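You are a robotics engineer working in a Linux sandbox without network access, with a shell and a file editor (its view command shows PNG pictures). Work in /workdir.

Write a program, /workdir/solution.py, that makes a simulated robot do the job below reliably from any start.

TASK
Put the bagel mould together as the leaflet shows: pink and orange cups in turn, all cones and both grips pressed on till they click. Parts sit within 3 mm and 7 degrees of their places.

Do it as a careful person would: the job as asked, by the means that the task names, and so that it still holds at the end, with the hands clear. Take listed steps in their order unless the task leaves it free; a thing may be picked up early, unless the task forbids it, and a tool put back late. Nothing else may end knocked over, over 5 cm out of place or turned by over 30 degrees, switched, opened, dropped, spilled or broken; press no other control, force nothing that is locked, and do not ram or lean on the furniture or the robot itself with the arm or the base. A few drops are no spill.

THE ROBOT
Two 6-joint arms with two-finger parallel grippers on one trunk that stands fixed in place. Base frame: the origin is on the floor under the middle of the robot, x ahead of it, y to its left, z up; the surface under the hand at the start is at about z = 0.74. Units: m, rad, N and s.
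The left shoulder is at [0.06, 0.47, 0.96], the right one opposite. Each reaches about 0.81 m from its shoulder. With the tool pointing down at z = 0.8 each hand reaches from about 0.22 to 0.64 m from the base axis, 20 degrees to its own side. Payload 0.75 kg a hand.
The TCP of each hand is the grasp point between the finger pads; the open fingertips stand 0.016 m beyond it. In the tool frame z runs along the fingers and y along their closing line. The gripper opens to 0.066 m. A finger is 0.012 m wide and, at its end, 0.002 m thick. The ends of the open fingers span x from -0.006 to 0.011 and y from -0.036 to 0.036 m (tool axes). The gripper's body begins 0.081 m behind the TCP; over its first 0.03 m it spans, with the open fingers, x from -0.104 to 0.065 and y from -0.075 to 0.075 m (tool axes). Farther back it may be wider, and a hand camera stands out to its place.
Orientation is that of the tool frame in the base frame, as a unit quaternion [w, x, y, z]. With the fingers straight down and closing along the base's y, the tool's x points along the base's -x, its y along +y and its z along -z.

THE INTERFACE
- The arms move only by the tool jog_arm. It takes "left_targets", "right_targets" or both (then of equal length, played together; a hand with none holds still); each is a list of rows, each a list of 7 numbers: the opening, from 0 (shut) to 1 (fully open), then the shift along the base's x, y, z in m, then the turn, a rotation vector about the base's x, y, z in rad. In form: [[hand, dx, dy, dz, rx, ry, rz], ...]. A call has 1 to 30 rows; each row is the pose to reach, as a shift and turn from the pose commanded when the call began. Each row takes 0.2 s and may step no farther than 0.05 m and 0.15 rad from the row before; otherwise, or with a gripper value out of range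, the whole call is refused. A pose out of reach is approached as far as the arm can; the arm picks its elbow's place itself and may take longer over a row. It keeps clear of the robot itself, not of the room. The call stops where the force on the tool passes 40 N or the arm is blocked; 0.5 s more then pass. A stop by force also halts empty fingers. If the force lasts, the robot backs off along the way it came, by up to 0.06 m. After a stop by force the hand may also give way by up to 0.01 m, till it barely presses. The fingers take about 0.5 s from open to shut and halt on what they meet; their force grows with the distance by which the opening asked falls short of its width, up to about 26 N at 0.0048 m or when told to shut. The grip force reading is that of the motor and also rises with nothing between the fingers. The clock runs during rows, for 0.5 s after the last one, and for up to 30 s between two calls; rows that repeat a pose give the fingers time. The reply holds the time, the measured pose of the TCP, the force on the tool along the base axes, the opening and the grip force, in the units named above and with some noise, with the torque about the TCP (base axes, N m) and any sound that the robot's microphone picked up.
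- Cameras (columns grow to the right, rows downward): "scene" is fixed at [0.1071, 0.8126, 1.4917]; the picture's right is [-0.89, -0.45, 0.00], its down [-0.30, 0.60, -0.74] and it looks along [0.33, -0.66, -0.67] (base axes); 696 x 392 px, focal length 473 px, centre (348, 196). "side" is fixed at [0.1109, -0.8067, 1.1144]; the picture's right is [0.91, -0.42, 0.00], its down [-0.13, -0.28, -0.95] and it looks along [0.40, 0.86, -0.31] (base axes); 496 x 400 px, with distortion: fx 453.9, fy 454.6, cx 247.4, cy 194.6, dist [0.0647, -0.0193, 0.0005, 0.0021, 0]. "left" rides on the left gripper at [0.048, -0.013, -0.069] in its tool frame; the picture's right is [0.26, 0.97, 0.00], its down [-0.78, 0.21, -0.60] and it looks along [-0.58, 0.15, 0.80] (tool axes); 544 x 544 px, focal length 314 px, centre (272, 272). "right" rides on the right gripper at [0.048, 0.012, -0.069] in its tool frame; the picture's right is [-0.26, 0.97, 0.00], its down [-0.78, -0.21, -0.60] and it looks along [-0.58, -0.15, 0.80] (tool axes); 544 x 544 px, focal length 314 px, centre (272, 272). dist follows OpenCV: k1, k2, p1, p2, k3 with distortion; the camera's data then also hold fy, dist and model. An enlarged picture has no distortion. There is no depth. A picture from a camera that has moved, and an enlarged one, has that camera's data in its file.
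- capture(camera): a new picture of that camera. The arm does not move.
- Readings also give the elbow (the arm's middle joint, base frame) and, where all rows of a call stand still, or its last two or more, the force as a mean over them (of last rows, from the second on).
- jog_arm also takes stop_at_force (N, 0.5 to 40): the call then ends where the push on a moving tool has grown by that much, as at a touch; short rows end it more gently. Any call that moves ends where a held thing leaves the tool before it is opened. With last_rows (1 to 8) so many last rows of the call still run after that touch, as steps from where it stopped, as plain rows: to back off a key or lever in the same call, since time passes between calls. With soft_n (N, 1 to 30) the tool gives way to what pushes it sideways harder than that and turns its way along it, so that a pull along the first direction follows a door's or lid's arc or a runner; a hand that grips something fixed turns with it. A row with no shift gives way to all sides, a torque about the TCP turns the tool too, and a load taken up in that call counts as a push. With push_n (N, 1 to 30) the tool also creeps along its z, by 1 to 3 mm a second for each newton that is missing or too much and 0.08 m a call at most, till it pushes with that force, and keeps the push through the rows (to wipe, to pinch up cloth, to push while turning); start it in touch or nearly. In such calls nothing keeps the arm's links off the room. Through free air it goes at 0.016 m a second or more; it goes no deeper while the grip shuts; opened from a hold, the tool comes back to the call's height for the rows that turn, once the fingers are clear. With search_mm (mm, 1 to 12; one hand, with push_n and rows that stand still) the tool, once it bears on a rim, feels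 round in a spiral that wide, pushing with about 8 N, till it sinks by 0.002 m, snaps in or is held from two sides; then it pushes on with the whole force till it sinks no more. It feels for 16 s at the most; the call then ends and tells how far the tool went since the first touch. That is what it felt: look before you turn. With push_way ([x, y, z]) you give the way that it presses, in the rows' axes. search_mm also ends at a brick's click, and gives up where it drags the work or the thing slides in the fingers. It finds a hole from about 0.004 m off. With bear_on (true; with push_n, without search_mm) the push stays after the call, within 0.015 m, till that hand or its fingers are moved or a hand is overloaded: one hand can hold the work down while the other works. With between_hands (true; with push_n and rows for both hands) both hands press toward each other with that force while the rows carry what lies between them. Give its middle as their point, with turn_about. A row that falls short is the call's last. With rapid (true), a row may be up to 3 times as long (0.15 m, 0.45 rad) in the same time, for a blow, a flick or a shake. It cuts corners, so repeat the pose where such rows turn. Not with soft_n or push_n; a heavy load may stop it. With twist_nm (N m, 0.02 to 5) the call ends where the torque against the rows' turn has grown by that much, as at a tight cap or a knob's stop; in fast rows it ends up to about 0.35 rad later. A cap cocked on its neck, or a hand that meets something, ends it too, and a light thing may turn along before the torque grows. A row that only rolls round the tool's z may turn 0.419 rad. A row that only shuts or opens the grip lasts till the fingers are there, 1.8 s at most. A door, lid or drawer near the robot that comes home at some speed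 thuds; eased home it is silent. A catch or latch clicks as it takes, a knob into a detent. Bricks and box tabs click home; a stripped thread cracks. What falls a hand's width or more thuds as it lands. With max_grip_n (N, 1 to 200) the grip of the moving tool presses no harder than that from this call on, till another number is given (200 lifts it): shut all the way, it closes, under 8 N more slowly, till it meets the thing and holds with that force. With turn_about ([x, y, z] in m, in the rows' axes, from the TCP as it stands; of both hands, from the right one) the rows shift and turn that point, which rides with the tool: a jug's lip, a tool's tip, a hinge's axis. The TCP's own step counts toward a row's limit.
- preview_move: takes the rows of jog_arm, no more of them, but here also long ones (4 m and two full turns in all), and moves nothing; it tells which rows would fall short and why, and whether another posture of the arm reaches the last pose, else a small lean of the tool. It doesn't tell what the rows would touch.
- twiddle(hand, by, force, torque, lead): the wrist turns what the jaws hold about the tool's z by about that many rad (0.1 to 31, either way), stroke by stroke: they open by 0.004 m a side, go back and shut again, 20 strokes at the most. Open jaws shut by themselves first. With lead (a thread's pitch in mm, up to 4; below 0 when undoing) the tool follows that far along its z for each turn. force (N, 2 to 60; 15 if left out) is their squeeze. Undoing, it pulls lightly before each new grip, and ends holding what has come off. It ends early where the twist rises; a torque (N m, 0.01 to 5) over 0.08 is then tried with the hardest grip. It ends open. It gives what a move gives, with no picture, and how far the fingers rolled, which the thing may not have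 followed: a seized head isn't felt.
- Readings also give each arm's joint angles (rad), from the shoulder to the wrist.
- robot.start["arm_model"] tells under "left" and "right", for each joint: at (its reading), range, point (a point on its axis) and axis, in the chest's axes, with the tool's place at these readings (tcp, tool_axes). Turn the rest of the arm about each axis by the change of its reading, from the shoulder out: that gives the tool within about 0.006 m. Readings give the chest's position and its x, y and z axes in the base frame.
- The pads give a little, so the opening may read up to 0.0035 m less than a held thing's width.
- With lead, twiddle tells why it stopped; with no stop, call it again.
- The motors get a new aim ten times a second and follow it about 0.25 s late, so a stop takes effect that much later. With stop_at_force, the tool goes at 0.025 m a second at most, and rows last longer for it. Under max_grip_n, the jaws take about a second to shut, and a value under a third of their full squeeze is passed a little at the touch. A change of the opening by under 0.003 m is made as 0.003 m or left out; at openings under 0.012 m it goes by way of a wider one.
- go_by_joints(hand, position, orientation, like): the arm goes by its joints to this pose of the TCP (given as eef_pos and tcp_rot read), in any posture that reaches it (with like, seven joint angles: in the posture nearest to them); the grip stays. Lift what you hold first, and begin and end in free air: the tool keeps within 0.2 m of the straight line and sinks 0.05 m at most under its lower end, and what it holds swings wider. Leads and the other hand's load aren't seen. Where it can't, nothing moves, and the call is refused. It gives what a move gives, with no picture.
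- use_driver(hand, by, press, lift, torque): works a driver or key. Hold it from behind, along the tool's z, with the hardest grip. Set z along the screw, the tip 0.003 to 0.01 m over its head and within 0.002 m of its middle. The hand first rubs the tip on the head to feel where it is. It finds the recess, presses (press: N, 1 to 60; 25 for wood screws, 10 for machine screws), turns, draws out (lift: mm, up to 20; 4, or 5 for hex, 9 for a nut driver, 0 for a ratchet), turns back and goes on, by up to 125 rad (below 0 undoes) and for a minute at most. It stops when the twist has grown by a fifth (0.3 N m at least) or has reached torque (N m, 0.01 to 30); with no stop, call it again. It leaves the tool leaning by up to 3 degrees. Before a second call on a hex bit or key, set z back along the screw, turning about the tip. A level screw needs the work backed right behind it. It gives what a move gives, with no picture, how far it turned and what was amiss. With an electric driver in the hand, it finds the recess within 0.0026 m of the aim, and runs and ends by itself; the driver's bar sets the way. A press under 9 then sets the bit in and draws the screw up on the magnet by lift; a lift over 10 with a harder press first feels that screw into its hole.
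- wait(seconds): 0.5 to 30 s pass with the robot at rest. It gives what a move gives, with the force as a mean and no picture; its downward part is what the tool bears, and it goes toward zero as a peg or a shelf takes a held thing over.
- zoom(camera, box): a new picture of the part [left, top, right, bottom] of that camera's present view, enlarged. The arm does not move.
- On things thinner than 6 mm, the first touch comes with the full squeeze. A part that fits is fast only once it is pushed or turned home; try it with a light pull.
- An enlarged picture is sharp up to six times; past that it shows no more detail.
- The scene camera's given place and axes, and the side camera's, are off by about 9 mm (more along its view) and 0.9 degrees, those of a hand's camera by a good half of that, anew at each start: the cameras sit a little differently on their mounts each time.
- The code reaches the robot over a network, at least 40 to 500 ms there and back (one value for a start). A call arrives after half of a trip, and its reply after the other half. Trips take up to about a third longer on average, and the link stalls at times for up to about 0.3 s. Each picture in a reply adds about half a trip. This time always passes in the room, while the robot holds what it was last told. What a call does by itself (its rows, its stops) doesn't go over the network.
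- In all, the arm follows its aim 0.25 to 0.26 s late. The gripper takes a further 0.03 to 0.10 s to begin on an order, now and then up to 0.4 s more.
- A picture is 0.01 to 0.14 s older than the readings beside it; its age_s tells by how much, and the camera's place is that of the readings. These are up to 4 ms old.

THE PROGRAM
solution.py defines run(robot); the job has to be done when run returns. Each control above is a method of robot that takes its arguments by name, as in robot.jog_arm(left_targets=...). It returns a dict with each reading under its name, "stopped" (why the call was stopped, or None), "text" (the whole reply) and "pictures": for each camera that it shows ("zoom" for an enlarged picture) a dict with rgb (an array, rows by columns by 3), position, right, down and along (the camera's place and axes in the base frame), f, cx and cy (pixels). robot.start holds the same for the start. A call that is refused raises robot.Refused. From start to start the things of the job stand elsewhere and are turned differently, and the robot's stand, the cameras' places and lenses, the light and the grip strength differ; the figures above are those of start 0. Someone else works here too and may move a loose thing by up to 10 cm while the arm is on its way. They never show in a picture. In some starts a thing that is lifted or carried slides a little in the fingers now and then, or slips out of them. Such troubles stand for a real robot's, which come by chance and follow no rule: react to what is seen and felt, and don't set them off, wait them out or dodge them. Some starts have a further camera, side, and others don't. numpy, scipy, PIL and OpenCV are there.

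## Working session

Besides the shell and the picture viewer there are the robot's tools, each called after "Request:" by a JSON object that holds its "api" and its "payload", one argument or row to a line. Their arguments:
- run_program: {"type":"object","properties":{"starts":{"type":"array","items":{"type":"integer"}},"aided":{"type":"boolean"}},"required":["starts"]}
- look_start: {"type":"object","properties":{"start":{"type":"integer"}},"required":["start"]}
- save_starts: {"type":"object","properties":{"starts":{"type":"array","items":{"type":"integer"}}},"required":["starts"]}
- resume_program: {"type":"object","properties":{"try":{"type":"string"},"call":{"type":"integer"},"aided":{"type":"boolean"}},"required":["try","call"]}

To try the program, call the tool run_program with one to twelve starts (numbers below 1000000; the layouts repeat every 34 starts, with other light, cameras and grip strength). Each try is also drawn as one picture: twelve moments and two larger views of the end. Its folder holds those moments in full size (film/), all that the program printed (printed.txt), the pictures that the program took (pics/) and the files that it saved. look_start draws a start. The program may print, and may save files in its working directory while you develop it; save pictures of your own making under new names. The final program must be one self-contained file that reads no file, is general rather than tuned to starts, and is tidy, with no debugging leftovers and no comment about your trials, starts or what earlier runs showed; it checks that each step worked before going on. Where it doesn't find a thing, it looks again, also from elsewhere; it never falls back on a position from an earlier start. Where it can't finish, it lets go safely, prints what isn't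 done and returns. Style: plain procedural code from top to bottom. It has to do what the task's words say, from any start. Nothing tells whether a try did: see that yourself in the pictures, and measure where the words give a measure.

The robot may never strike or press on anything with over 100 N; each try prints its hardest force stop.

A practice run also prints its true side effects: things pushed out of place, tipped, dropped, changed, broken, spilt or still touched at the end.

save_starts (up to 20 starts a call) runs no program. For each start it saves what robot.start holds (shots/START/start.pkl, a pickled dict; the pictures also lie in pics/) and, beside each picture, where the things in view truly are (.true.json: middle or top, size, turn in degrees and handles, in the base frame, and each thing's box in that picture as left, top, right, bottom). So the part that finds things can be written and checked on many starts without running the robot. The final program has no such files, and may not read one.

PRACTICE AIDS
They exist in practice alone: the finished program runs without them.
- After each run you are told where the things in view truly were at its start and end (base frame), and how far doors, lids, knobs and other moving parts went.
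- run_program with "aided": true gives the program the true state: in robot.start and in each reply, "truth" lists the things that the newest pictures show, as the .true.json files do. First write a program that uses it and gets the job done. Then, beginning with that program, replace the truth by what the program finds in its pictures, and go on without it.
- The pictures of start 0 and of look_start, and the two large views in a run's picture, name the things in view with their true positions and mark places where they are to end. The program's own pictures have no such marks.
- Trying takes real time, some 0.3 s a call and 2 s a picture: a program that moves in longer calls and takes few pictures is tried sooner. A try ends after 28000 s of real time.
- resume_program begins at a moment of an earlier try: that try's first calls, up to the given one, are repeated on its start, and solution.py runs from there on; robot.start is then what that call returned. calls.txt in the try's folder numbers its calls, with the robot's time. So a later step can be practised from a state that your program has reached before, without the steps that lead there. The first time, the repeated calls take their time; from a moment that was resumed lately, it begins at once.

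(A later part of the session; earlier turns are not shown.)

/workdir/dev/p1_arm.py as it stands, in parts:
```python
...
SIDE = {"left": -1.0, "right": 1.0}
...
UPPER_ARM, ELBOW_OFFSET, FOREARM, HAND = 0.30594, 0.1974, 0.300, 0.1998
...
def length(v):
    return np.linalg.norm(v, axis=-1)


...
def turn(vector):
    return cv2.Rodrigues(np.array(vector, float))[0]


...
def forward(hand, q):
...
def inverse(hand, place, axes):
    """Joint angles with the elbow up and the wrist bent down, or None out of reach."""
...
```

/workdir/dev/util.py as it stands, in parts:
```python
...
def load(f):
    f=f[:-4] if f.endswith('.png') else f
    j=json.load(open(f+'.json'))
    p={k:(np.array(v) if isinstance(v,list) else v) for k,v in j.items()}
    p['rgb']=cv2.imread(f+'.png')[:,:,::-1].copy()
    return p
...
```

```bash
cd /workdir/runs; grep -n -E "JAM|INSPECT|EMPTY|SEARCH|NO WAY|PINCH|NOT SEEN|CHANGED|LOST|ANYHOW|DRAG" 020_start112/notes.txt; grep -A22 " JAM" 020_start112/notes.txt | cut -c1-170 | head -70; echo; grep -c PLAN 020_start112/notes.txt;  grep -n -E "JAM|INSPECT|EMPTY|SEARCH|NO WAY|PINCH|NOT SEEN|CHANGED|LOST|ANYHOW|DRAG" 020_start116/notes.txt
```

```text
23:75/157s DRAG right [-30.0 0.0 0.0 0.0 0.0 226.9] -0.30 0.49
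31:87/175s INSPECT
102:175/296s JAM [3.6 -1.1 4.0 40.3 12.0 -1.7] 0.89
174:266/427s NOT SEEN
328:416/592s ANYHOW
329:424/604s SEARCH [540.0 400.0 740.0]
841:964/1315s INSPECT
175/296s JAM [3.6 -1.1 4.0 40.3 12.0 -1.7] 0.89
175/296s PLAN pink right [539.0 -149.9] (0.058, 0.25, 0.0) 0.03 stand [520.0 -300.0]
177/298s askew cup [537.3 -148.6 744.4] [78.4 100.8 4.2] 0.84 1.00 [541.7 -150.4 744.2] [-42.1 -213.6 -13.8] 0.99 1.00 [541.8 -150.5 744.3] [-42.5 -217.3 -18.4] 0.99 1.00
177/298s seen [-0.7 0.2 -1.7] 0.89
178/300s settle [1.0 -2.0 0.0 4.4 3.2 4.4]
179/301s settle [0.3 -0.9 0.1 4.0 1.7 4.4]
180/302s down [-0.9 0.2 0.1 2.7 -3.9 -4.5] [-0.5 0.2 0.9]
182/305s gap 50.30
184/307s hold [-3.6 0.4 -0.5 -0.5 -3.4 0.5] 0.97 0.77
186/310s hold [0.1 0.0 -0.2 -0.0 0.8 2.4] 0.97 0.77
188/312s put True True [0.1 -0.2 1.1 1.3 0.6 0.8] [0.4 -0.5 3.1]
191/316s PLAN pink right [520.0 -300.0] (0.058, 0.25, 0.0) 0.03 mount [535.4 -148.8]
193/317s seen [1.5 -3.3 -0.9] 0.87
194/319s settle [0.3 1.0 2.9 1.9 -0.9 -3.9]
195/320s settle [0.9 -0.1 1.2 6.3 -4.7 -0.6]
196/322s down [-1.5 -1.0 -2.0 -3.1 6.6 4.3] [2.0 1.1 1.4]
198/324s gap 51.10
201/328s hold [-2.9 0.3 0.1 -1.3 -3.0 1.7] 0.96 0.78
201/328s frame [-0.2 -0.9 -0.8 2.2 2.3 0.1] 0.73 69.65
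203/329s hold [0.0 -0.0 0.0 -1.5 -2.0 2.8] 0.97 0.79
203/329s frame [-0.2 0.3 -0.8 2.7 3.3 0.4] 0.77 72.10
203/329s AIM pink right 540.79 -149.82 754.42 535.02 -149.44 741.36 9.15 -9.88 -2.27 -0.36 1.73
203/329s settle [-1.5 0.2 -1.3 -3.2 0.1 0.2]

31
2:41/112s DRAG left [-15.0 30.0 0.0 0.0 0.0 -226.9] -0.55 0.37
4:44/128s INSPECT
15:61/160s DRAG left [-60.0 -30.0 0.0 0.0 0.0 -226.9] -0.30 0.45
24:75/185s INSPECT
576:679/1151s INSPECT
```

View /workdir/runs/020_start112/film.png

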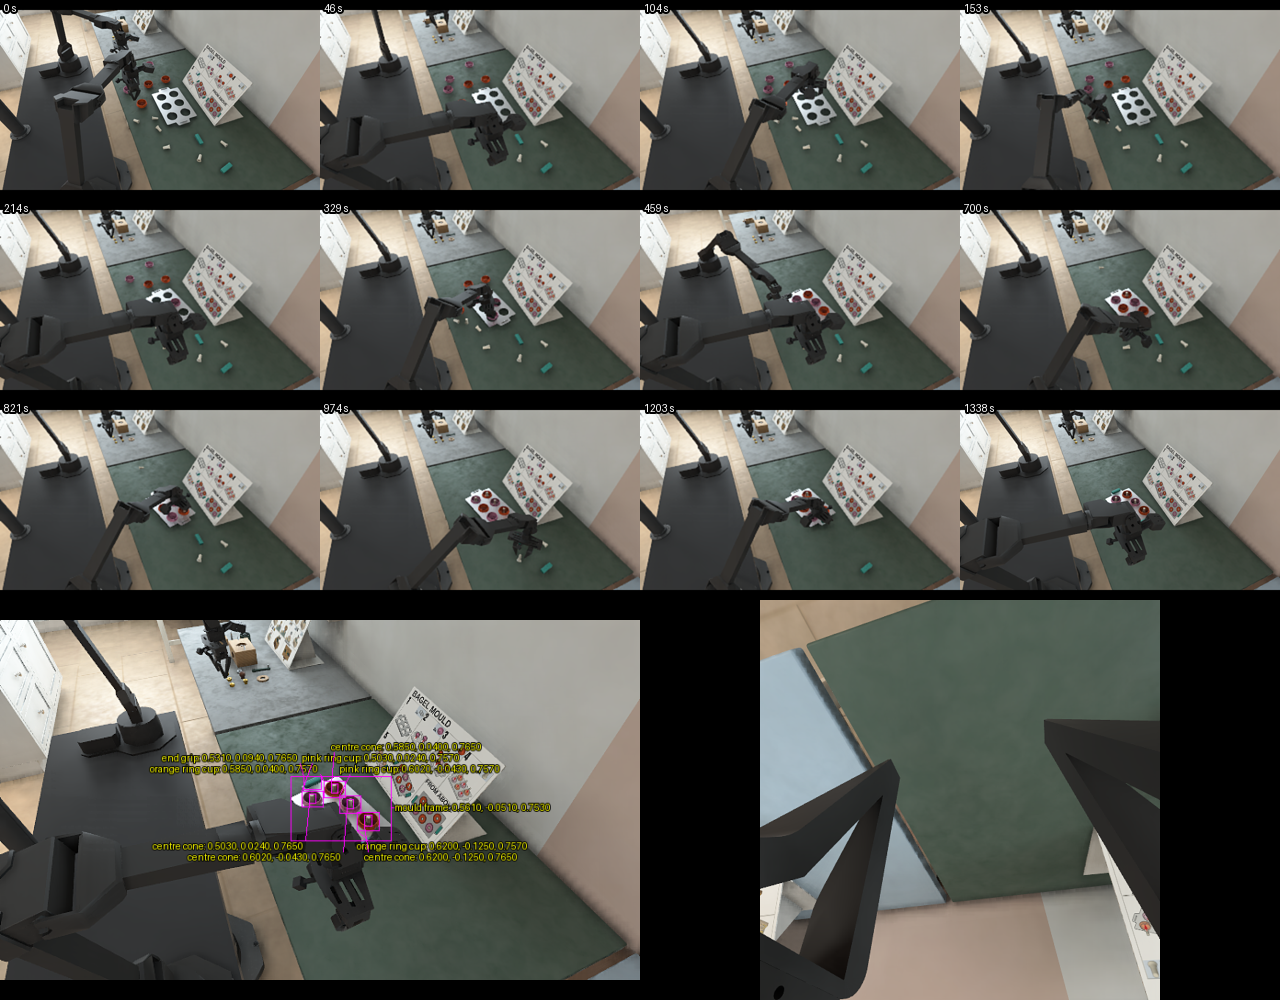

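```bash
cd /workdir/runs; sed -n 88,102p 020_start112/notes.txt | cut -c1-170; echo ...; sed -n 300,345p 020_start112/notes.txt | cut -c1-170; echo; grep PLAN 020_start112/notes.txt | cut -c1-130; for r in 020_start112 020_start116; do echo $r AIMs $(grep -c AIM $r/notes.txt); done; grep AIM 020_start112/notes.txt | cut -c1-120
```

```text
159/279s gap 51.10
162/283s hold [-3.1 0.4 0.4 -0.3 2.1 1.2] 0.97 0.78
162/283s frame [-0.3 -0.8 -0.8 3.2 2.5 3.5] 0.74 82.69
164/285s hold [0.0 0.0 -0.0 -0.5 0.3 0.8] 0.96 0.78
164/285s frame [-0.2 -0.2 -0.9 3.5 3.3 0.9] 0.72 66.72
164/285s AIM pink right 540.19 -150.65 759.22 534.16 -148.78 741.29 5.50 -11.40 -6.30 -0.21 1.72
164/285s settle [-0.5 3.3 -5.5 1.6 1.7 4.2]
165/286s settle [0.6 -1.3 -0.8 -2.8 1.3 7.2]
166/287s settle [-1.2 0.9 -0.9 1.2 1.3 -0.3]
167/288s settle [-0.5 -0.1 -0.9 1.2 1.3 -2.3]
168/289s in [0.4 -0.9 -4.4 5.5 -2.1 -9.3] [-3.4 -2.1 2.6] False
169/290s in [0.3 -1.2 -3.6 4.6 1.0 -5.7] [-1.9 -0.2 3.4] False
170/291s on [0.7 -1.7 -0.3 1.7 -0.5 -8.8] [-1.6 0.3 6.0] False
175/296s frame [1.2 0.0 -0.6 4.2 1.9 3.8] 0.67 113.25
175/296s JAM [3.6 -1.1 4.0 40.3 12.0 -1.7] 0.89
...
367/534s settle [-0.4 -1.6 5.5 -61.6 -43.0 4.2]
368/535s settle [0.0 -1.5 2.6 -44.7 -41.0 -1.9]
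371/538s hold [-0.0 0.0 -0.1 -0.2 -1.3 -0.1] 0.98 0.36
371/538s frame [-0.4 -0.4 -0.7 0.3 -0.2 1.5] 0.57 76.56
371/538s no jam [-0.5 -0.3 0.1 -2.9 -13.1 -0.9] 0.99
371/538s cup [-0.5 -0.3 0.1 -0.0 -0.1 -0.0] 0.99 0.50
371/538s AIM cone left 589.79 29.59 761.83 589.16 29.82 744.58 -9.43 -7.49 -3.02 -1.09 1.75
371/538s settle [2.1 -2.0 -2.1 3.5 0.6 1.8]
372/539s settle [0.4 0.6 -3.5 11.3 10.3 1.4]
373/540s settle [-0.2 0.2 -2.5 8.5 12.5 -3.1]
374/541s in [-3.3 0.6 -15.8 12.8 17.5 -5.9] [-3.8 3.0 10.5] False
375/543s in [-4.2 1.5 -15.4 19.4 12.9 -12.8] [-4.2 3.8 12.4] False
377/544s hold [0.6 -0.2 -2.2 -0.5 -23.3 -0.3] 0.89 0.38
379/547s hold [-0.2 -0.1 0.0 0.1 -2.2 0.1] 0.97 0.36
382/551s put True False [-1.8 4.8 -7.4 17.2 15.0 2.6] [-9.7 3.6 21.5]
385/554s hold [0.6 0.0 -2.1 -1.9 -18.8 -1.9] 0.90 0.37
388/558s put True False [-3.1 4.0 -7.6 16.2 11.9 -1.1] [-3.7 1.8 24.0]
391/562s hold [0.6 -0.2 -2.0 0.9 -19.3 1.2] 0.82 0.37
394/565s put True False [-5.2 0.5 -9.1 16.9 16.8 -11.4] [-4.6 3.8 23.1]
397/569s hold [0.0 -0.1 0.1 1.4 -1.2 1.5] 0.91 0.35
400/572s put True False [-4.3 2.0 -8.7 12.9 19.8 -7.4] [-6.7 4.4 20.5]
403/576s hold [0.9 -0.2 -2.4 -0.0 -22.7 0.1] 0.84 0.36
406/580s put True False [-4.7 2.8 -10.6 12.6 21.0 -4.2] [-5.9 2.1 23.8]
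409/583s hold [1.3 -0.2 -3.3 -0.8 -26.7 -0.8] 0.80 0.34
412/587s put True False [-4.7 4.8 -8.2 10.4 17.4 -0.9] [-6.8 -2.0 26.2]
415/590s slid? [0.4 0.2 -2.6 -2.5 -185.3 -12.9] 0.96 2.22
415/590s hold [0.4 0.2 -2.6 -2.5 -185.3 -12.9] 0.96 0.35
415/590s put False False [3.4 -2.6 -46.3 -183.7 -28.8 -15.2] [-4.2 -0.4 2.1]
416/592s ANYHOW
424/604s SEARCH [540.0 400.0 740.0]
427/611s PLAN cone right [438.6 -181.4] (0.0135, 0.7, 0.0) 1.50 stand [380.0 40.0]
430/618s seen [-0.4 -3.7 -0.8] 0.87
431/620s settle [1.6 0.2 -0.4 -3.9 -6.3 -2.6]
432/621s settle [-0.2 0.5 -0.2 0.4 -1.9 0.9]
433/623s down [-1.3 0.2 0.4 -1.8 4.7 0.8] [-2.9 -1.4 1.4]
435/624s gap 12.90
437/626s hold [-0.6 0.4 -0.4 1.7 2.5 -2.4] 0.82 0.70
439/631s hold [-0.2 0.0 0.5 0.7 4.4 -1.0] 0.91 0.69
441/634s put True True [0.6 -1.0 -1.1 -5.7 4.9 -2.9] [-1.1 -2.7 3.0]
444/638s PLAN cone left [380.0 40.0] (0.0135, 0.62, 0.0) 0.47 mount [589.2 29.8]
447/646s seen [-3.4 -1.8 0.4] 0.89
448/648s settle [-0.2 1.2 -0.8 0.9 -3.2 0.8]
449/649s settle [-0.9 1.0 -0.8 -0.4 0.6 2.7]
450/650s settle [-0.4 0.6 -0.3 -1.7 -1.0 2.7]
451/652s down [0.6 -0.7 1.9 -8.2 -5.2 -1.2] [-1.9 0.9 1.8]
453/653s gap 12.60

43/104s PLAN orange right [416.4 24.5] (0.058, 0.25, 0.0) 0.11 stand [380.0 -20.0]
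58/131s PLAN cone right [447.5 -106.0] (0.0135, 0.6, -0.22) 4.61 stand [400.0 -120.0]
89/176s PLAN pink right [375.4 184.5] (0.058, 0.72, 0.0) 2.30 mount [603.0 -53.4]
112/209s PLAN pink left [416.7 292.7] (0.058, 0.45, 0.0) 0.20 mount [510.2 17.9]
134/239s PLAN pink left [608.0 410.4] (0.058, 0.25, 0.0) 0.28 stand [380.0 80.0]
150/261s PLAN pink right [380.0 80.0] (0.058, 0.45, 0.0) 0.23 mount [534.6 -147.7]
175/296s PLAN pink right [539.0 -149.9] (0.058, 0.25, 0.0) 0.03 stand [520.0 -300.0]
191/316s PLAN pink right [520.0 -300.0] (0.058, 0.25, 0.0) 0.03 mount [535.4 -148.8]
212/338s PLAN orange left [517.6 180.3] (0.058, 0.72, 0.0) 0.64 mount [592.4 28.8]
241/384s PLAN orange right [380.0 -20.0] (0.058, 0.45, 0.0) 0.32 mount [621.3 -134.7]
262/416s PLAN orange left [647.4 185.2] (0.058, 0.72, 0.0) 1.02 mount [524.6 -66.7]
266/427s PLAN orange left [597.4 206.1] (0.058, 0.72, 0.0) 0.88 mount [524.6 -66.7]
291/455s PLAN cone left [395.6 -112.8] (0.0135, 0.62, 0.0) 0.52 mount [593.8 29.3]
427/611s PLAN cone right [438.6 -181.4] (0.0135, 0.7, 0.0) 1.50 stand [380.0 40.0]
444/638s PLAN cone left [380.0 40.0] (0.0135, 0.62, 0.0) 0.47 mount [589.2 29.8]
470/673s PLAN cone right [346.8 -82.2] (0.0135, -0.78, 0.0) 2.63 stand [440.0 -220.0]
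487/702s PLAN cone right [440.0 -220.0] (0.0135, 0.62, 0.0) 0.42 mount [601.7 -50.5]
547/767s PLAN cone right [432.2 -304.7] (0.0135, 0.7, 0.0) 1.47 stand [380.0 -60.0]
566/800s PLAN cone right [380.0 -60.0] (0.0135, 0.45, 0.0) 0.21 mount [619.4 -133.2]
622/863s PLAN cone left [538.8 401.3] (0.0135, 0.25, 0.0) 3.30 lay [420.0 180.0]
640/900s PLAN cone left [419.8 179.4] (0.0135, 0.7, 0.0) 1.10 stand [420.0 160.0]
656/921s PLAN cone left [420.0 160.0] (0.0135, 0.45, 0.0) 0.15 mount [505.5 14.0]
682/952s PLAN cone right [550.3 -422.6] (0.0135, 0.25, 0.0) 3.29 lay [440.0 -240.0]
702/987s PLAN cone right [441.4 -238.8] (0.0135, 0.7, 0.0) 1.05 stand [440.0 -220.0]
717/1007s PLAN cone right [440.0 -220.0] (0.0135, 0.25, 0.0) 0.11 mount [521.1 -66.2]
767/1062s PLAN cone right [700.6 -403.6] (0.0135, 0.7, 0.44) 5.78 stand [380.0 -60.0]
784/1089s PLAN cone right [380.0 -60.0] (0.0135, 0.25, 0.0) 0.08 mount [537.9 -148.7]
806/1115s PLAN grip right [606.5 -330.7] (0.02, 0.45, 0.0) 1.33 mount [592.0 -203.3]
895/1221s PLAN grip right [539.0 -300.4] (0.02, -0.3, 0.0) 1.37 mount [593.0 -204.9]
917/1248s PLAN grip right [637.0 -510.6] (0.02, -0.3, 0.0) 1.51 stand [380.0 40.0]
936/1274s PLAN grip left [380.4 39.4] (0.02, 0.45, 0.0) 1.20 mount [534.7 86.3]
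020_start112 AIMs 44
020_start116 AIMs 25
101/197s AIM pink right 606.00 -52.01 757.14 603.10 -53.48 741.30 -8.72 3.42 -4.09 1.19 1.72
125/230s AIM pink left 512.00 14.68 760.64 509.29 18.06 741.25 -4.71 -21.01 6.82 -1.20 1.72
164/285s AIM pink right 540.19 -150.65 759.22 534.16 -148.78 741.29 5.50 -11.40 -6.30 -0.21 1.72
203/329s AIM pink right 540.79 -149.82 754.42 535.02 -149.44 741.36 9.15 -9.88 -2.27 -0.36 1.73
229/372s AIM orange left 596.07 26.48 758.29 594.20 30.39 741.02 -14.43 -11.68 -4.92 -0.44 1.73
254/408s AIM orange right 624.33 -133.84 755.42 620.41 -135.85 740.68 7.96 -19.86 0.36 0.93 1.73
280/444s AIM orange left 527.30 -69.79 759.35 525.35 -66.66 742.09 -17.01 -8.12 6.10 -0.96 1.73
305/471s AIM cone left 594.79 26.79 761.16 593.88 30.00 744.77 -14.61 -6.00 4.64 -0.82 1.73
313/479s AIM cone left 592.64 30.57 753.61 592.74 30.40 744.57 10.37 19.77 -3.45 -0.83 1.73
319/485s AIM cone left 591.81 27.14 764.38 592.64 30.88 744.61 -3.32 5.68 -4.37 -0.83 1.73
330/496s AIM cone left 593.17 30.44 766.86 591.10 32.18 744.74 -2.30 -12.66 -3.63 -0.82 1.74
338/504s AIM cone left 591.80 31.20 754.15 591.64 31.07 744.60 0.29 6.80 -4.08 -0.82 1.74
346/512s AIM cone left 591.59 30.82 753.98 591.51 30.70 744.55 4.97 8.83 1.90 -0.82 1.74
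357/524s AIM cone left 592.44 29.41 763.18 589.74 30.64 744.83 -10.02 -6.02 -1.08 -1.08 1.75
365/532s AIM cone left 589.40 32.07 754.51 589.19 31.33 744.41 69.02 37.82 3.12 -1.09 1.75
371/538s AIM cone left 589.79 29.59 761.83 589.16 29.82 744.58 -9.43 -7.49 -3.02 -1.09 1.75
458/660s AIM cone left 587.28 30.89 764.05 585.68 32.42 744.97 -9.91 -12.57 -0.49 -1.04 1.76
498/714s AIM cone right 605.76 -48.18 763.58 602.58 -51.07 745.19 7.64 -13.72 -6.51 0.93 1.77
505/722s AIM cone right 603.54 -51.56 755.14 602.54 -51.64 745.03 -7.83 -0.37 3.13 0.93 1.76
513/729s AIM cone right 602.52 -52.20 753.17 602.49 -51.53 745.30 -16.50 11.44 -0.16 0.93 1.76
524/741s AIM cone right 604.56 -52.44 759.74 602.41 -51.92 745.34 0.70 0.55 1.67 0.93 1.76
532/749s AIM cone right 601.96 -52.81 755.21 602.24 -52.04 745.32 -0.72 -0.25 -1.12 0.93 1.76
579/816s AIM cone right 623.55 -133.02 762.71 619.13 -133.40 744.90 12.37 -6.30 2.99 0.24 1.76
587/825s AIM cone right 621.09 -133.29 753.51 619.92 -133.51 744.73 1.91 0.77 1.86 0.24 1.76
593/831s AIM cone right 620.15 -134.51 753.98 619.91 -133.60 744.97 -4.08 70.19 -11.01 0.26 1.76
602/840s AIM cone right 624.27 -132.51 766.33 619.95 -133.75 744.83 12.24 -12.77 -2.63 0.26 1.76
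608/846s AIM cone right 622.65 -135.01 757.23 619.90 -133.70 745.03 0.64 10.50 -5.60 0.26 1.76
667/936s AIM cone left 508.06 13.77 763.23 506.40 16.13 744.89 -3.36 -2.96 1.19 -1.18 1.76
730/1024s AIM cone right 525.70 -65.64 763.71 520.42 -67.48 744.88 10.49 -9.05 14.88 0.23 1.76
736/1030s AIM cone right 526.43 -65.03 759.55 520.69 -67.46 745.07 12.03 -15.56 -0.02 0.23 1.76
744/1038s AIM cone right 520.12 -68.05 750.69 520.28 -67.54 745.02 -7.07 24.73 -4.69 0.23 1.76
754/1048s AIM cone right 526.06 -63.93 767.11 520.52 -67.23 744.99 12.42 -9.31 3.89 0.23 1.76
795/1103s AIM cone right 542.94 -148.72 762.52 537.53 -149.44 744.67 1.52 -11.32 -5.24 0.10 1.77
823/1147s AIM grip right 594.74 -204.12 770.34 592.78 -204.59 755.81 2.35 -0.23 -4.42 0.20 1.77
829/1153s AIM grip right 595.85 -205.77 765.22 593.14 -204.94 756.08 -0.97 -8.00 -10.18 0.21 1.78
834/1157s AIM grip right 593.30 -205.15 765.70 592.99 -204.92 756.14 -0.65 2.43 -0.54 0.21 1.78
844/1168s AIM grip right 596.52 -203.53 772.73 593.30 -204.51 756.06 5.46 -15.19 -9.55 0.21 1.78
852/1176s AIM grip right 596.37 -206.29 765.16 593.37 -204.84 755.76 4.33 -1.05 -9.90 0.22 1.78
860/1184s AIM grip right 595.53 -206.16 765.36 593.42 -204.86 755.99 -4.83 0.45 -0.99 0.22 1.78
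869/1193s AIM grip right 595.37 -204.16 770.71 592.90 -204.58 755.87 7.17 -8.13 -5.48 0.21 1.78
874/1198s AIM grip right 594.23 -205.39 765.63 592.97 -204.59 756.02 0.72 6.85 -5.02 0.21 1.77
880/1204s AIM grip right 594.58 -206.45 765.31 593.05 -204.87 755.96 -2.81 1.00 0.13 0.21 1.78
908/1239s AIM grip right 595.16 -200.54 770.93 593.04 -201.78 754.80 3.37 -11.68 -0.55 -2.95 1.76
951/1301s AIM grip left 536.15 87.65 774.12 534.91 87.86 755.59 -3.25 -5.70 9.02 0.20 1.76
```

```bash
cd /workdir/dev; cat p1_arm.py
```

```text
"""Puts the bagel mould together as the leaflet shows: pink cups, orange cups, cones, grips.

Both arms are first calibrated with their own cameras against the fingers and the mould's frame.
Every part is then measured close up before it is taken, and again in the fingers before it is set.
"""
import cv2
import numpy as np
from scipy import ndimage
from scipy.spatial.transform import Rotation

TABLE = 0.74
UP = np.array([0.0, 0.0, 1.0])
SIDE = {"left": -1.0, "right": 1.0}
OTHER = {"left": "right", "right": "left"}

# The arm: link lengths, the joint ranges that are used, and each joint's dead band and stiffness.
UPPER_ARM, ELBOW_OFFSET, FOREARM, HAND = 0.30594, 0.1974, 0.300, 0.1998
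JOINT_LOW = np.array([-1.2, -1.0, 0.60, -2.5, 0.25, -2.93])
JOINT_HIGH = np.array([1.9, 1.195, 2.70, 2.5, 2.0, 2.93])
DEAD_BAND = np.array([0.003, 0.020, 0.005, 0.002, 0.003, 0.002])
STIFFNESS = np.array([200.0, 290.0, 315.0, 60.0, 90.0, 30.0])

# The hand, in its tool frame: the middle of the fingertips and the camera's nominal mount.
FULL_GAP = 0.066
TIP = np.array([0.0027, 0.0, 0.0168])
MOUNT_PLACE = {hand: np.array([0.0477, 0.0126 * s, -0.070]) for hand, s in SIDE.items()}
MOUNT_AXES = {hand: Rotation.from_matrix([[-0.256 * s, -0.7757, -0.5769],
                                          [0.9667, -0.2051 * s, -0.1532 * s],
                                          [0.0, -0.5969, 0.8023]]).as_matrix() for hand, s in SIDE.items()}

# The robot with its clock, each arm's state and calibration, and what has been found on the table.
link = {}
arms = {}
world = {}


# ---------------------------------------------------------------- geometry

def length(v):
    return np.linalg.norm(v, axis=-1)


def wrap(angle):
    return (angle + np.pi) % (2 * np.pi) - np.pi


def turn(vector):
    return cv2.Rodrigues(np.array(vector, float))[0]


def turn_of(matrix):
    return Rotation.from_matrix(matrix).as_rotvec()


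def about_z(angle):
    c, s = np.cos(angle), np.sin(angle)
    return np.array([[c, -s, 0.0], [s, c, 0.0], [0.0, 0.0, 1.0]])


def about_y(angle):
    c, s = np.cos(angle), np.sin(angle)
    return np.array([[c, 0.0, s], [0.0, 1.0, 0.0], [-s, 0.0, c]])


def bearing(v):
    return np.arctan2(v[1], v[0])


def tool_axes(heading, lean):
    """Closing line level, camera side toward heading; with lean > 0 the fingers point that way too."""
    return about_z(heading + np.pi) @ about_y(np.pi + lean)


def solve(misses, start, guess, spread, softness, rounds=3):
    """Robust least squares; guess and spread are what is known beforehand."""
    x, spread = np.array(start, float), np.array(spread, float)
    for _ in range(rounds):
        miss = misses(x)
        slope = np.array([misses(x + step) - miss for step in np.diag(1e-4 * spread)]) / 1e-4
        weighted = slope / (1 + (miss / softness) ** 2)
        x -= spread * np.linalg.solve(weighted @ slope.T + np.eye(len(x)), weighted @ miss + (x - guess) / spread)
    return x


# ---------------------------------------------------------------- kinematics

def shoulder(hand):
    return np.array([0.06, -0.47 * SIDE[hand], 0.96])


def forward(hand, q):
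    s = SIDE[hand]
    waist = about_z(s * q[0])
    fore = waist @ about_y(q[1] + q[2])
    axes = fore @ about_z(s * q[3]) @ about_y(q[4]) @ about_z(s * q[5])
    elbow = shoulder(hand) + UPPER_ARM * waist @ about_y(q[1] + ELBOW_OFFSET)[:, 2]
    return elbow + FOREARM * fore[:, 2] + HAND * axes[:, 2], axes


def inverse(hand, place, axes):
    """Joint angles with the elbow up and the wrist bent down, or None out of reach."""
    s = SIDE[hand]
    wrist = place - HAND * axes[:, 2] - shoulder(hand)
    span = np.sqrt(wrist @ wrist)
    if not 0.1 < span < UPPER_ARM + FOREARM:
        return None
    bend = np.arccos((span ** 2 - UPPER_ARM ** 2 - FOREARM ** 2) / (2 * UPPER_ARM * FOREARM))
    lift = np.arccos(wrist[2] / span) - np.arctan2(FOREARM * np.sin(bend), UPPER_ARM + FOREARM * np.cos(bend))
    rest = (about_z(bearing(wrist)) @ about_y(lift + bend)).T @ axes
    return np.array([s * bearing(wrist), lift - ELBOW_OFFSET, bend + ELBOW_OFFSET, s * bearing(rest[:, 2]),
                     np.arccos(max(-1.0, min(1.0, rest[2, 2]))), s * np.arctan2(rest[2, 1], -rest[2, 0])])


def pose_miss(pose, goal):
    return np.r_[goal[0] - pose[0], turn_of(goal[1] @ pose[1].T)]


def jacobian(hand, q):
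    pose = forward(hand, q)
    return np.array([pose_miss(pose, forward(hand, q + step)) for step in 1e-5 * np.eye(6)]).T / 1e-5


def tool_pose(hand, q=None):
    """Where the tool truly is at these readings, by the calibration."""
    arm = arms[hand]
    place, axes = forward(hand, (arm["q"] if q is None else q) + arm["offsets"])
    return place + arm["base"], axes


def joints_for(hand, place, axes, slack=0.0):
    """The readings at which the tool truly has this pose, or None outside the joint ranges."""
    arm = arms[hand]
    q = inverse(hand, place - arm["base"], axes)
    if q is None:
        return None
    q = q - arm["offsets"]
    return q if (q > JOINT_LOW - slack).all() and (q < JOINT_HIGH + slack).all() else None


# ---------------------------------------------------------------- moving

def take_readings(reply):
    link["time"] = reply["time_s"]
    for hand, arm in arms.items():
        arm["q"] = np.delete(np.array(reply[hand + "_joint angles"], float), 2)
        arm["gap"] = reply[hand + "_finger_gap"]


def jog(hand, rows, **options):
    """Sends rows with the present opening. False if they were refused, stopped or out of reach."""
    arm, robot = arms[hand], link["robot"]
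    rows = [[min(1.0, arm["opening"] / FULL_GAP)] + [float(v) for v in row] for row in rows]
    try:
        reply = robot.jog_arm(**{hand + "_targets": rows}, **options)
    except robot.Refused:
        return False
    take_readings(reply)
    arm["sounds"] += " " + (reply.get("heard") or "")
    return not reply["stopped"] and "out of reach" not in reply["text"]


def set_gap(hand, gap, **options):
    """Opens or shuts the fingers, and gives them time to get there."""
    arms[hand]["opening"] = float(gap)
    jog(hand, [np.zeros(6)], **options)
    jog(hand, [np.zeros(6)])


def commanded(hand, aim):
    """The pose to command so that the joints, sagging under the arm's weight, pull toward aim."""
    upper, fore = UPPER_ARM * np.sin(aim[1] + ELBOW_OFFSET), FOREARM * np.sin(aim[1] + aim[2])
    return forward(hand, aim - np.array([0.0, 0.061 * upper + 0.036 * fore, 0.033 * fore, 0.0, 0.0, 0.0]))


def steps(hand, start, end, pace=1.0):
    """Aims on the straight line in joint space, each a row's length from the last."""
    poses = [commanded(hand, aim) for aim in np.linspace(start, end, 7)]
    moves = np.array([pose_miss(a, b) for a, b in zip(poses, poses[1:])])
    rows = 6 * max(length(moves[:, :3]).max() / 0.044, length(moves[:, 3:]).max() / 0.125)
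    return list(np.linspace(start, end, int(rows / pace) + 2)[1:])


def play(hand, aims):
    """Sends aims as rows. False if the arm was stopped."""
    arm = arms[hand]
    for batch in np.array_split(aims, len(aims) // 23 + 1):
        origin = commanded(hand, arm["aim"])
        if not jog(hand, [pose_miss(origin, commanded(hand, aim)) for aim in batch]):
            arm["aim"] = arm["q"]
            return False
        arm["aim"] = batch[-1]
    return True


def drive(hand, waypoints, pace=1.0):
    """Follows straight lines in joint space, leading each joint by its dead band. False if it was stopped."""
    arm = arms[hand]
    here, aims = arm["q"], [arm["aim"]]
    for goal in waypoints:
        lead = np.clip((goal - here) / 0.003, -1, 1) * DEAD_BAND
        lead[1] = np.sign(goal[1] - here[1]) * DEAD_BAND[1] if abs(goal[1] - here[1]) > 3e-4 else 0.0
        if len(aims) == 1 and abs(here + lead - aims[0]).max() > 0.01:
            aims += steps(hand, aims[-1], here + lead)
        aims += steps(hand, aims[-1], goal + lead, pace)
        before, here = here, goal
    if abs(aims[-1] - aims[-2]).max() > 0.03:
        aims.insert(-1, 0.2 * aims[-2] + 0.8 * aims[-1])
    if not play(hand, aims[1:] + aims[-1:]):
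        return False
    moved = (arm["q"] - before) * np.sign(lead) > 0.002
    arm["aim"] = arm["q"] + np.where(moved, lead, np.clip(arm["aim"] - arm["q"], -DEAD_BAND, DEAD_BAND))
    return True


def settle(hand, pose, within, point=TIP, way=UP):
    """Brings a point of the tool onto the line that runs this way through its goal, sparing the stiff shoulder."""
    arm = arms[hand]
    weight = np.array([1.0, 1.0, 0.2, 0.03, 0.03, 0.03])

    def miss_at(q):
        place, axes = tool_pose(hand, q)
        miss = pose_miss((place + axes @ point, axes), (pose[0] + pose[1] @ point, pose[1]))
        miss[:2] -= way[:2] * miss[2] / way[2]
        return miss * weight

    for _ in range(4):
        miss = miss_at(arm["q"])
        note("settle", miss / weight * 1000)
        if length(miss[:3]) < within and length(miss[3:]) < 0.001:
            break
        rows = np.array([miss - miss_at(arm["q"] + step) for step in 1e-5 * np.eye(6)]).T / 1e-5
        damping = np.array([0.02, 0.03, 0.05, 0.02, 0.02, 0.01])
        for _ in range(2):
            step = np.linalg.solve(rows.T @ rows + np.diag(damping ** 2), rows.T @ miss)
            damping[1] = 30.0 if -0.008 < step[1] < 0.001 else damping[1]
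        if not drive(hand, [arm["q"] + 0.85 * step]):
            return False
    return length(miss_at(arm["q"])[:3]) < 2.5 * within


def reach(hand, poses, pace=0.6):
    """Moves through nearby tool poses."""
    waypoints = [joints_for(hand, *pose, slack=0.12) for pose in poses]
    return not any(q is None for q in waypoints) and drive(hand, waypoints, pace)


def lean_on(hand, newtons):
    """Adds a push straight down, by asking each joint for its share of the torque."""
    arm = arms[hand]
    torques = jacobian(hand, arm["q"]).T @ np.r_[-newtons * UP, np.cross(tool_pose(hand)[1] @ TIP, -newtons * UP)]
    return play(hand, [arm["aim"] + share * torques / STIFFNESS for share in (0.5, 1.0, 1.0)])
```

```bash
cd /workdir/runs; awk -F/ '$1>=291 && $1<=376' 020_start112/notes.txt | grep -v -E "no jam| frame " | cut -c1-130 | head -110
```

```text
291/455s sits cup [-1.2 -0.2 -0.1 -13.8 1.4 0.3] 0.99 1.00
291/455s PLAN cone left [395.6 -112.8] (0.0135, 0.62, 0.0) 0.52 mount [593.8 29.3]
293/457s seen [0.7 -2.8 -0.3] 0.89
294/459s settle [-1.6 2.5 -6.1 6.2 3.2 -1.3]
295/460s settle [-1.8 1.7 -4.1 4.9 7.0 -1.0]
296/461s settle [0.9 -1.2 2.3 -9.8 -7.2 -0.9]
297/462s settle [-0.4 -0.0 0.9 -3.9 -2.3 -2.7]
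298/464s down [0.3 -0.4 -0.5 -5.9 -0.6 3.7] [-0.5 0.9 2.3]
300/465s gap 12.60
303/469s hold [0.4 -0.1 0.2 -2.5 -0.6 -1.8] 0.91 0.44
303/469s cup [0.1 -0.2 0.0 -0.1 0.0 0.0] 0.99 0.47
305/471s hold [-0.0 -0.0 0.3 -2.2 1.1 -1.6] 0.94 0.43
305/471s cup [0.1 0.1 0.1 -0.1 -0.5 -0.0] 0.98 0.53
305/471s AIM cone left 594.79 26.79 761.16 593.88 30.00 744.77 -14.61 -6.00 4.64 -0.82 1.73
305/471s settle [0.6 1.5 -0.8 7.8 -1.3 -4.9]
306/472s settle [-0.0 -0.7 2.7 -3.1 2.8 -4.0]
307/474s settle [0.8 0.5 2.5 0.9 1.1 1.2]
308/474s settle [0.7 0.9 1.6 1.9 3.3 3.6]
310/477s in [-0.1 1.4 -11.1 5.3 4.8 0.2] [-3.3 3.6 2.8] False
311/478s in [-0.9 1.7 -10.0 4.4 6.7 1.0] [-4.3 5.0 5.1] False
313/479s hold [0.3 -0.1 -1.1 -1.9 -18.3 -1.3] 0.93 0.41
313/479s cup [-0.7 0.4 0.0 -0.0 -0.4 0.0] 0.98 0.58
313/479s AIM cone left 592.64 30.57 753.61 592.74 30.40 744.57 10.37 19.77 -3.45 -0.83 1.73
313/479s settle [-0.2 -0.4 6.3 -17.3 -25.5 4.1]
314/480s settle [-0.4 -0.7 5.0 -17.5 -23.1 3.6]
315/481s settle [-1.4 0.1 0.8 -10.8 -17.3 1.2]
316/482s settle [-1.2 0.2 0.6 -10.5 -18.7 1.2]
319/485s hold [0.1 -0.1 -0.4 -1.1 -8.7 -0.8] 0.98 0.41
319/485s cup [-0.8 0.8 0.4 0.0 -0.4 0.0] 0.97 0.53
319/485s AIM cone left 591.81 27.14 764.38 592.64 30.88 744.61 -3.32 5.68 -4.37 -0.83 1.73
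319/485s settle [2.5 1.1 -5.1 -2.2 -10.9 3.4]
320/486s settle [1.7 -1.5 0.6 -8.2 -9.1 0.4]
321/487s settle [1.1 -0.2 -1.3 0.1 -6.5 -1.4]
322/488s settle [-0.9 0.6 -4.3 -0.3 5.9 5.7]
324/490s in [-1.4 0.9 -11.8 1.1 -2.0 -3.5] [-5.4 5.4 3.5] False
325/491s in [-1.6 0.7 -8.5 1.3 -1.0 -4.7] [-4.8 2.7 1.9] False
328/494s hold [0.5 -0.2 -1.9 -1.0 -26.6 -0.7] 0.87 0.40
328/494s cup [-0.8 0.6 0.2 -0.0 0.1 -0.0] 0.99 0.46
330/496s hold [0.1 -0.1 -0.0 0.7 -4.3 0.6] 0.97 0.40
330/496s cup [-0.7 0.7 0.0 0.0 -0.3 0.0] 0.98 0.51
330/496s AIM cone left 593.17 30.44 766.86 591.10 32.18 744.74 -2.30 -12.66 -3.63 -0.82 1.74
330/496s settle [1.5 0.1 -7.3 -3.2 6.3 4.1]
331/497s settle [1.3 0.5 -0.7 -5.5 -2.4 0.6]
332/498s settle [1.3 0.5 0.6 -6.8 -4.0 0.6]
333/499s settle [-1.3 0.7 -1.8 3.1 6.1 -3.5]
335/502s in [-1.0 -0.5 -8.0 -5.0 -1.0 -3.5] [-5.6 3.9 5.3] False
336/503s in [-1.3 -0.3 -6.8 -4.1 -1.9 -5.1] [-6.9 6.4 6.8] False
338/504s hold [0.3 0.0 -0.8 -1.2 -10.3 -1.0] 0.92 0.39
338/504s cup [-0.1 -0.1 -0.2 0.1 -0.6 0.0] 0.98 0.56
338/504s AIM cone left 591.80 31.20 754.15 591.64 31.07 744.60 0.29 6.80 -4.08 -0.82 1.74
338/504s settle [-1.1 -0.7 5.9 -6.5 -13.6 3.2]
339/505s settle [-0.7 -0.4 3.8 -5.9 -10.0 1.3]
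340/506s settle [0.2 0.4 3.9 -5.5 -11.0 8.9]
341/507s settle [-0.2 -1.2 4.5 -6.0 -16.7 1.6]
343/510s in [-0.5 -0.4 -10.6 -2.2 -11.9 3.9] [-3.9 4.5 1.9] False
344/510s in [-1.0 -0.7 -9.0 -4.1 -9.6 3.1] [-3.7 3.8 3.7] False
346/512s hold [0.0 -0.0 -0.0 -0.8 -2.6 -0.6] 0.92 0.39
346/512s cup [-0.1 -0.1 -0.4 0.1 -0.4 0.0] 0.98 0.56
346/512s AIM cone left 591.59 30.82 753.98 591.51 30.70 744.55 4.97 8.83 1.90 -0.82 1.74
346/512s settle [0.4 -0.5 6.2 -12.0 -14.9 -0.4]
347/513s settle [-0.1 -0.7 4.8 -6.1 -10.0 -5.4]
348/514s settle [1.2 -0.4 5.5 -8.8 -14.0 1.7]
349/515s settle [0.5 0.0 3.6 -7.6 -9.8 2.8]
351/517s in [-1.4 1.5 -13.0 0.3 -1.7 -0.2] [-1.3 1.7 1.5] False
352/518s in [-1.1 0.9 -8.1 -3.3 -2.7 -0.2] [-2.6 2.0 3.3] False
355/522s hold [-0.0 -0.1 -0.6 -0.2 -8.8 -0.1] 0.98 0.39
355/522s cup [-0.8 0.7 0.3 -0.0 -0.0 -0.0] 0.98 0.40
357/524s hold [0.0 0.0 0.2 0.1 1.1 0.1] 0.98 0.39
357/524s cup [-0.9 0.7 0.5 -0.0 -0.3 -0.0] 0.98 0.51
357/524s AIM cone left 592.44 29.41 763.18 589.74 30.64 744.83 -10.02 -6.02 -1.08 -1.08 1.75
357/524s settle [-1.1 0.5 -3.8 5.0 -0.2 0.8]
358/525s settle [-0.6 -0.2 -0.2 -3.4 -5.1 4.6]
359/526s settle [-0.6 0.1 -1.3 -4.5 -7.6 6.0]
360/527s settle [-0.6 0.1 -1.3 -4.5 -7.6 6.0]
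362/529s in [-3.9 1.8 -16.0 10.0 3.6 0.5] [-5.5 4.2 9.6] False
363/530s in [-2.8 2.4 -8.1 7.7 -4.8 -3.6] [-8.4 5.6 10.5] False
365/532s slid? [-0.5 0.1 -1.0 -2.7 -82.7 -9.0] 0.96 2.02
365/532s hold [-0.5 0.1 -1.0 -2.7 -82.7 -9.0] 0.96 0.36
365/532s cup [-0.9 0.8 0.4 0.0 -0.3 0.0] 0.98 0.53
365/532s AIM cone left 589.40 32.07 754.51 589.19 31.33 744.41 69.02 37.82 3.12 -1.09 1.75
365/532s settle [-1.3 -2.5 4.6 -74.0 -44.1 -4.4]
366/533s settle [-0.8 -1.9 5.3 -69.2 -43.1 -3.8]
367/534s settle [-0.4 -1.6 5.5 -61.6 -43.0 4.2]
368/535s settle [0.0 -1.5 2.6 -44.7 -41.0 -1.9]
371/538s hold [-0.0 0.0 -0.1 -0.2 -1.3 -0.1] 0.98 0.36
371/538s cup [-0.5 -0.3 0.1 -0.0 -0.1 -0.0] 0.99 0.50
371/538s AIM cone left 589.79 29.59 761.83 589.16 29.82 744.58 -9.43 -7.49 -3.02 -1.09 1.75
371/538s settle [2.1 -2.0 -2.1 3.5 0.6 1.8]
372/539s settle [0.4 0.6 -3.5 11.3 10.3 1.4]
373/540s settle [-0.2 0.2 -2.5 8.5 12.5 -3.1]
374/541s in [-3.3 0.6 -15.8 12.8 17.5 -5.9] [-3.8 3.0 10.5] False
375/543s in [-4.2 1.5 -15.4 19.4 12.9 -12.8] [-4.2 3.8 12.4] False
```

```bash
cd /workdir/runs; for d in 012_* 014_* 016_* 019_* 020_*; do [ -f $d/notes.txt ] && echo -n "$d:$(grep -c AIM $d/notes.txt)/$(grep -c ANYHOW $d/notes.txt) "; done; echo; for d in 019_start112 020_start112 020_start116 016_start64; do grep calibration $d/notes.txt | cut -c1-200; done; cat ../dev/att.py; cat ../dev/y2.py; cat 020_start112/calls.txt | sed -n 305,312p | cut -c1-250
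```

```text
012_start1:0/0 012_start11:0/0 012_start16:0/0 012_start17:0/0 012_start19:0/1 012_start21:0/0 012_start22:0/0 012_start4:0/0 012_start5:0/0 012_start58:0/0 012_start8:0/0 012_start9:0/0 014_start23:20/0 014_start26:14/0 014_start29:18/0 014_start37:15/0 014_start39:16/0 014_start40:20/0 014_start43:19/0 014_start45:20/0 014_start46:16/0 014_start50:20/0 014_start52:16/0 014_start61:17/0 016_start64:17/0 016_start67:15/0 016_start70:15/0 016_start75:17/0 016_start78:21/0 016_start81:27/0 016_start84:17/0 016_start87:18/0 016_start90:21/0 016_start93:14/0 019_start112:23/0 019_start116:17/0 020_start112:44/1 020_start116:25/0 
43/105s calibration [0.8 2.0 0.6 1.2 0.4 0.5 0.4 0.7 0.7 1.1 0.5 0.6] 8 [587.8 -56.9 756.0]
43/104s calibration [0.7 2.0 0.7 0.9 0.4 0.5 0.4 0.9 0.8 0.9 0.4 0.7] 8 [587.8 -57.1 756.0]
41/112s calibration [3.7 2.4 1.7 1.0 1.2 0.9 1.0 0.7 0.4] 6 [595.2 154.0 756.0]
23/64s calibration [1.2 1.5]
43/116s calibration [1.4 2.9 0.7 0.7 1.1 0.9 0.6 0.7 0.4 0.7] 8 [462.3 4.4 756.0]
import sys,glob,re,collections
tot=collections.defaultdict(list)
for f in sorted(glob.glob('/workdir/runs/%s_*/notes.txt'%sys.argv[1])):
    L=open(f).read().split('\n'); blocks=[]
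    for l in L:
        if ' PLAN ' in l: blocks.append([l])
        elif blocks: blocks[-1].append(l)
    for b in blocks:
        if ' mount ' not in b[0]: continue
        kind=b[0].split()[2]; kind='cup' if kind in('pink','orange') else kind
        if not any(' gap ' in l for l in b): continue
        calls=sorted({l.split('/')[0] for l in b if ' hold ' in l},key=int)
        put=any(' put ' in l for l in b); n=len(calls)-1
        slid=[l for l in b if ' hold ' in l and max(abs(float(x)) for x in re.search(r'\[(.*?)\]',l).group(1).split()[3:])>55]
        tot[kind].append((n,put))
        if n>1 or put: print(f.split('/')[-2],b[0][:95],'| looks',n,'put' if put else '','slid' * bool(slid),len(slid) or '')
for k,v in tot.items(): print(k,len(v),'first time',sum(n==1 and not p for n,p in v),'put down',sum(p for n,p in v))
exec(open('/workdir/dev/lab.py').read())
name=sys.argv[1]; L=pickle.load(open(f'/workdir/runs/{name}/log.pkl','rb'))
for i in range(int(sys.argv[2]),int(sys.argv[3])):
    n,kw,r=L[i]; T=r.get('truth') or []
    if isinstance(T,dict): T=T.get('things',[])
    s=' '.join('%s%s'%(t['name'][:6],np.round(np.array(t['centre'])*1000)) for t in T if 'cup' in t['name'] and length(np.array(t['centre'][:2])-[float(sys.argv[4]),float(sys.argv[5])])<.02)
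    h=sys.argv[6]; print(i+1,n,r.get(h+'_eef_pos'),r.get(h+'_force'),r.get(h+'_finger_gap'),s)
305 471.1 s capture
306 472.5 s jog_arm
307 473.5 s jog_arm
308 474.5 s jog_arm
309 475.5 s jog_arm
310 476.8 s jog_arm
311 477.8 s jog_arm
312 479.0 s jog_arm
```

```bash
cd /workdir/dev; cat > z1.py <<'E'
import sys,glob,pickle
exec(open('/workdir/dev/p1_arm.py').read())
np.set_printoptions(linewidth=200,suppress=True,precision=1)
def data(d):
    L=pickle.load(open(d+'/log.pkl','rb')); S=pickle.load(open(d+'/start.pkl','rb')); out={}
    for h in SIDE:
        q=np.delete(np.array(S[h+'_joint angles'],float),2); pose=forward(h,q); aim=q.copy(); R=[]
        for n,kw,r in L:
            if n!='jog_arm' or h+'_targets' not in kw: continue
            rows=np.array(kw[h+'_targets'])[:,1:]; A=[inverse(h,pose[0]+w[:3],turn(w[3:])@pose[1]) for w in rows]
            pose=(pose[0]+rows[-1,:3],turn(rows[-1,3:])@pose[1]); q1=np.delete(np.array(r[h+'_joint angles'],float),2)
            if A[-1] is None: q=q1; continue
            a=A[-1]; up,fo=UPPER_ARM*np.sin(q1[1]+ELBOW_OFFSET),FOREARM*np.sin(q1[1]+q1[2])
            e=a+[0,0.061*up+0.036*fo,0.033*fo,0,0,0]-q1
            R.append(np.r_[e,q1-q,a-aim,q1,length(np.array(r[h+'_force']))]); q=q1; aim=a
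        out[h]=np.array(R)
    return out
if __name__=='__main__':
  for d in sorted(sum((glob.glob('/workdir/runs/%s*'%a) for a in sys.argv[1:]),[])):
    try: D=data(d)
    except FileNotFoundError: continue
    s=''
    for h in SIDE:
        R=D[h]; db=[]
        for j in range(6):
            small=(abs(R[:,6:12]).max(1)<.15)&(R[:,-1]<12)
            p=R[small&(R[:,6+j]>.002),j]; m=R[small&(R[:,6+j]<-.002),j]
            db.append((np.median(p)-np.median(m))/2*1000 if len(p)>3 and len(m)>3 else np.nan)
        s+=' %s %s'%(h[0],' '.join('%5.1f'%x for x in db))
    n=open(d+'/notes.txt').read().count('AIM') if glob.glob(d+'/notes.txt') else -1
    print('%-14s'%d.split('/')[-1],s,n)
E
python3 z1.py 014 016 019 020
```

```text
014_start23     l   2.2  21.2   3.5   1.9   0.7   3.3 r  -0.9  23.1   3.1   4.3   4.1  12.3 20
014_start26     l   0.8  25.3   4.0   0.6   1.0  11.7 r   1.0  20.6   3.0   4.6  -0.9   5.0 14
014_start29     l   1.3  20.4   3.8   3.4   1.0   4.2 r   1.3  24.7   2.0   5.1   7.4   8.7 18
014_start37     l   0.5  23.0   0.4   3.5   1.2   8.2 r   1.5  24.2   5.4   0.4   1.0  -1.8 15
014_start39     l   2.1  22.5   2.2   3.7   0.4   4.5 r   0.1  21.0   2.8   6.6  -1.3   1.6 16
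014_start40     l   0.0  24.1   1.6  -1.1  -0.3   2.4 r   2.4  24.2   5.5   3.8   5.2   7.2 20
014_start43     l   0.7  18.6   3.0  -0.9  -3.9   4.5 r   1.4  19.7   0.2  14.4   1.0   9.9 19
014_start45     l   0.9  17.0 -13.3   3.4  -6.1  10.6 r   0.7  23.2   4.5   3.7   3.6   9.6 20
014_start46     l   1.2  20.8   2.6   1.8  -4.5   5.8 r   2.5  24.3   7.3   8.7   1.2   8.9 16
014_start50     l  -0.1  18.0   1.0   2.4   0.7   5.3 r   0.9  22.2   2.1  -2.3  -0.1   4.1 20
014_start52     l   2.1  21.9   9.2   4.1   0.9   3.5 r   2.6  22.3   2.2   6.8   0.0   7.8 16
014_start61     l   0.5  24.3   6.2  12.3   0.2   9.6 r   1.5  19.9  10.3   5.5   2.5   3.8 17
016_start64     l   1.4  19.7   6.6   1.6  -0.7  -0.3 r   1.3  22.7   5.7  -0.1   0.6   3.0 17
016_start67     l   2.3  19.3  -6.6   2.9  -7.1   5.4 r   0.6  22.0   1.4   4.4  -1.1   2.7 15
016_start70     l   0.4  18.5   3.9  11.5  -1.2  11.5 r  -3.7  22.0  10.8  -7.1   2.5  -0.8 15
016_start75     l   1.5  22.4   3.1   0.5   1.3   1.7 r   0.8  25.1   2.8   2.7  -4.2   0.4 17
016_start78     l   2.6  22.0   5.6   1.7  -1.3   2.8 r   1.5  21.2   3.8   3.0  -0.8   4.1 21
016_start81     l   1.1  18.4  11.6  10.0  11.6   6.5 r  65.8  13.0 -132.2  -1.6   0.9   1.0 27
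016_start84     l   1.1  20.0   1.7  14.2  -1.3  17.0 r  -0.9  20.9   7.0   0.3   0.3   0.9 17
016_start87     l   1.8  25.1   0.6   3.5  -3.5   6.3 r   1.1  20.7   3.9   4.4   5.0   6.8 18
016_start90     l   1.6  19.7   1.9   1.5  -0.9   2.6 r   1.0  23.8  12.6   2.2   4.1   4.4 21
016_start93     l   0.8  24.9   1.1   3.5  -0.3  19.2 r   1.2  19.0   9.2   4.4   1.9   6.7 14
019_start112    l   1.4  20.9   6.9  -0.3  -0.4   0.4 r   1.5  22.1   2.4   4.0  -0.9   5.6 23
019_start116    l   0.7  18.2   2.7   4.7   3.8   5.7 r   1.2  24.3   6.0  11.0   0.8   7.8 17
020_start112    l   1.4  24.4   4.2   1.3   5.2   1.1 r   0.5  21.4   2.5   1.8   0.1   4.5 44
020_start116    l   1.1  22.7   1.5   4.5   0.8   9.4 r   1.6  24.3   5.2  -4.5  -1.1   7.3 25
```

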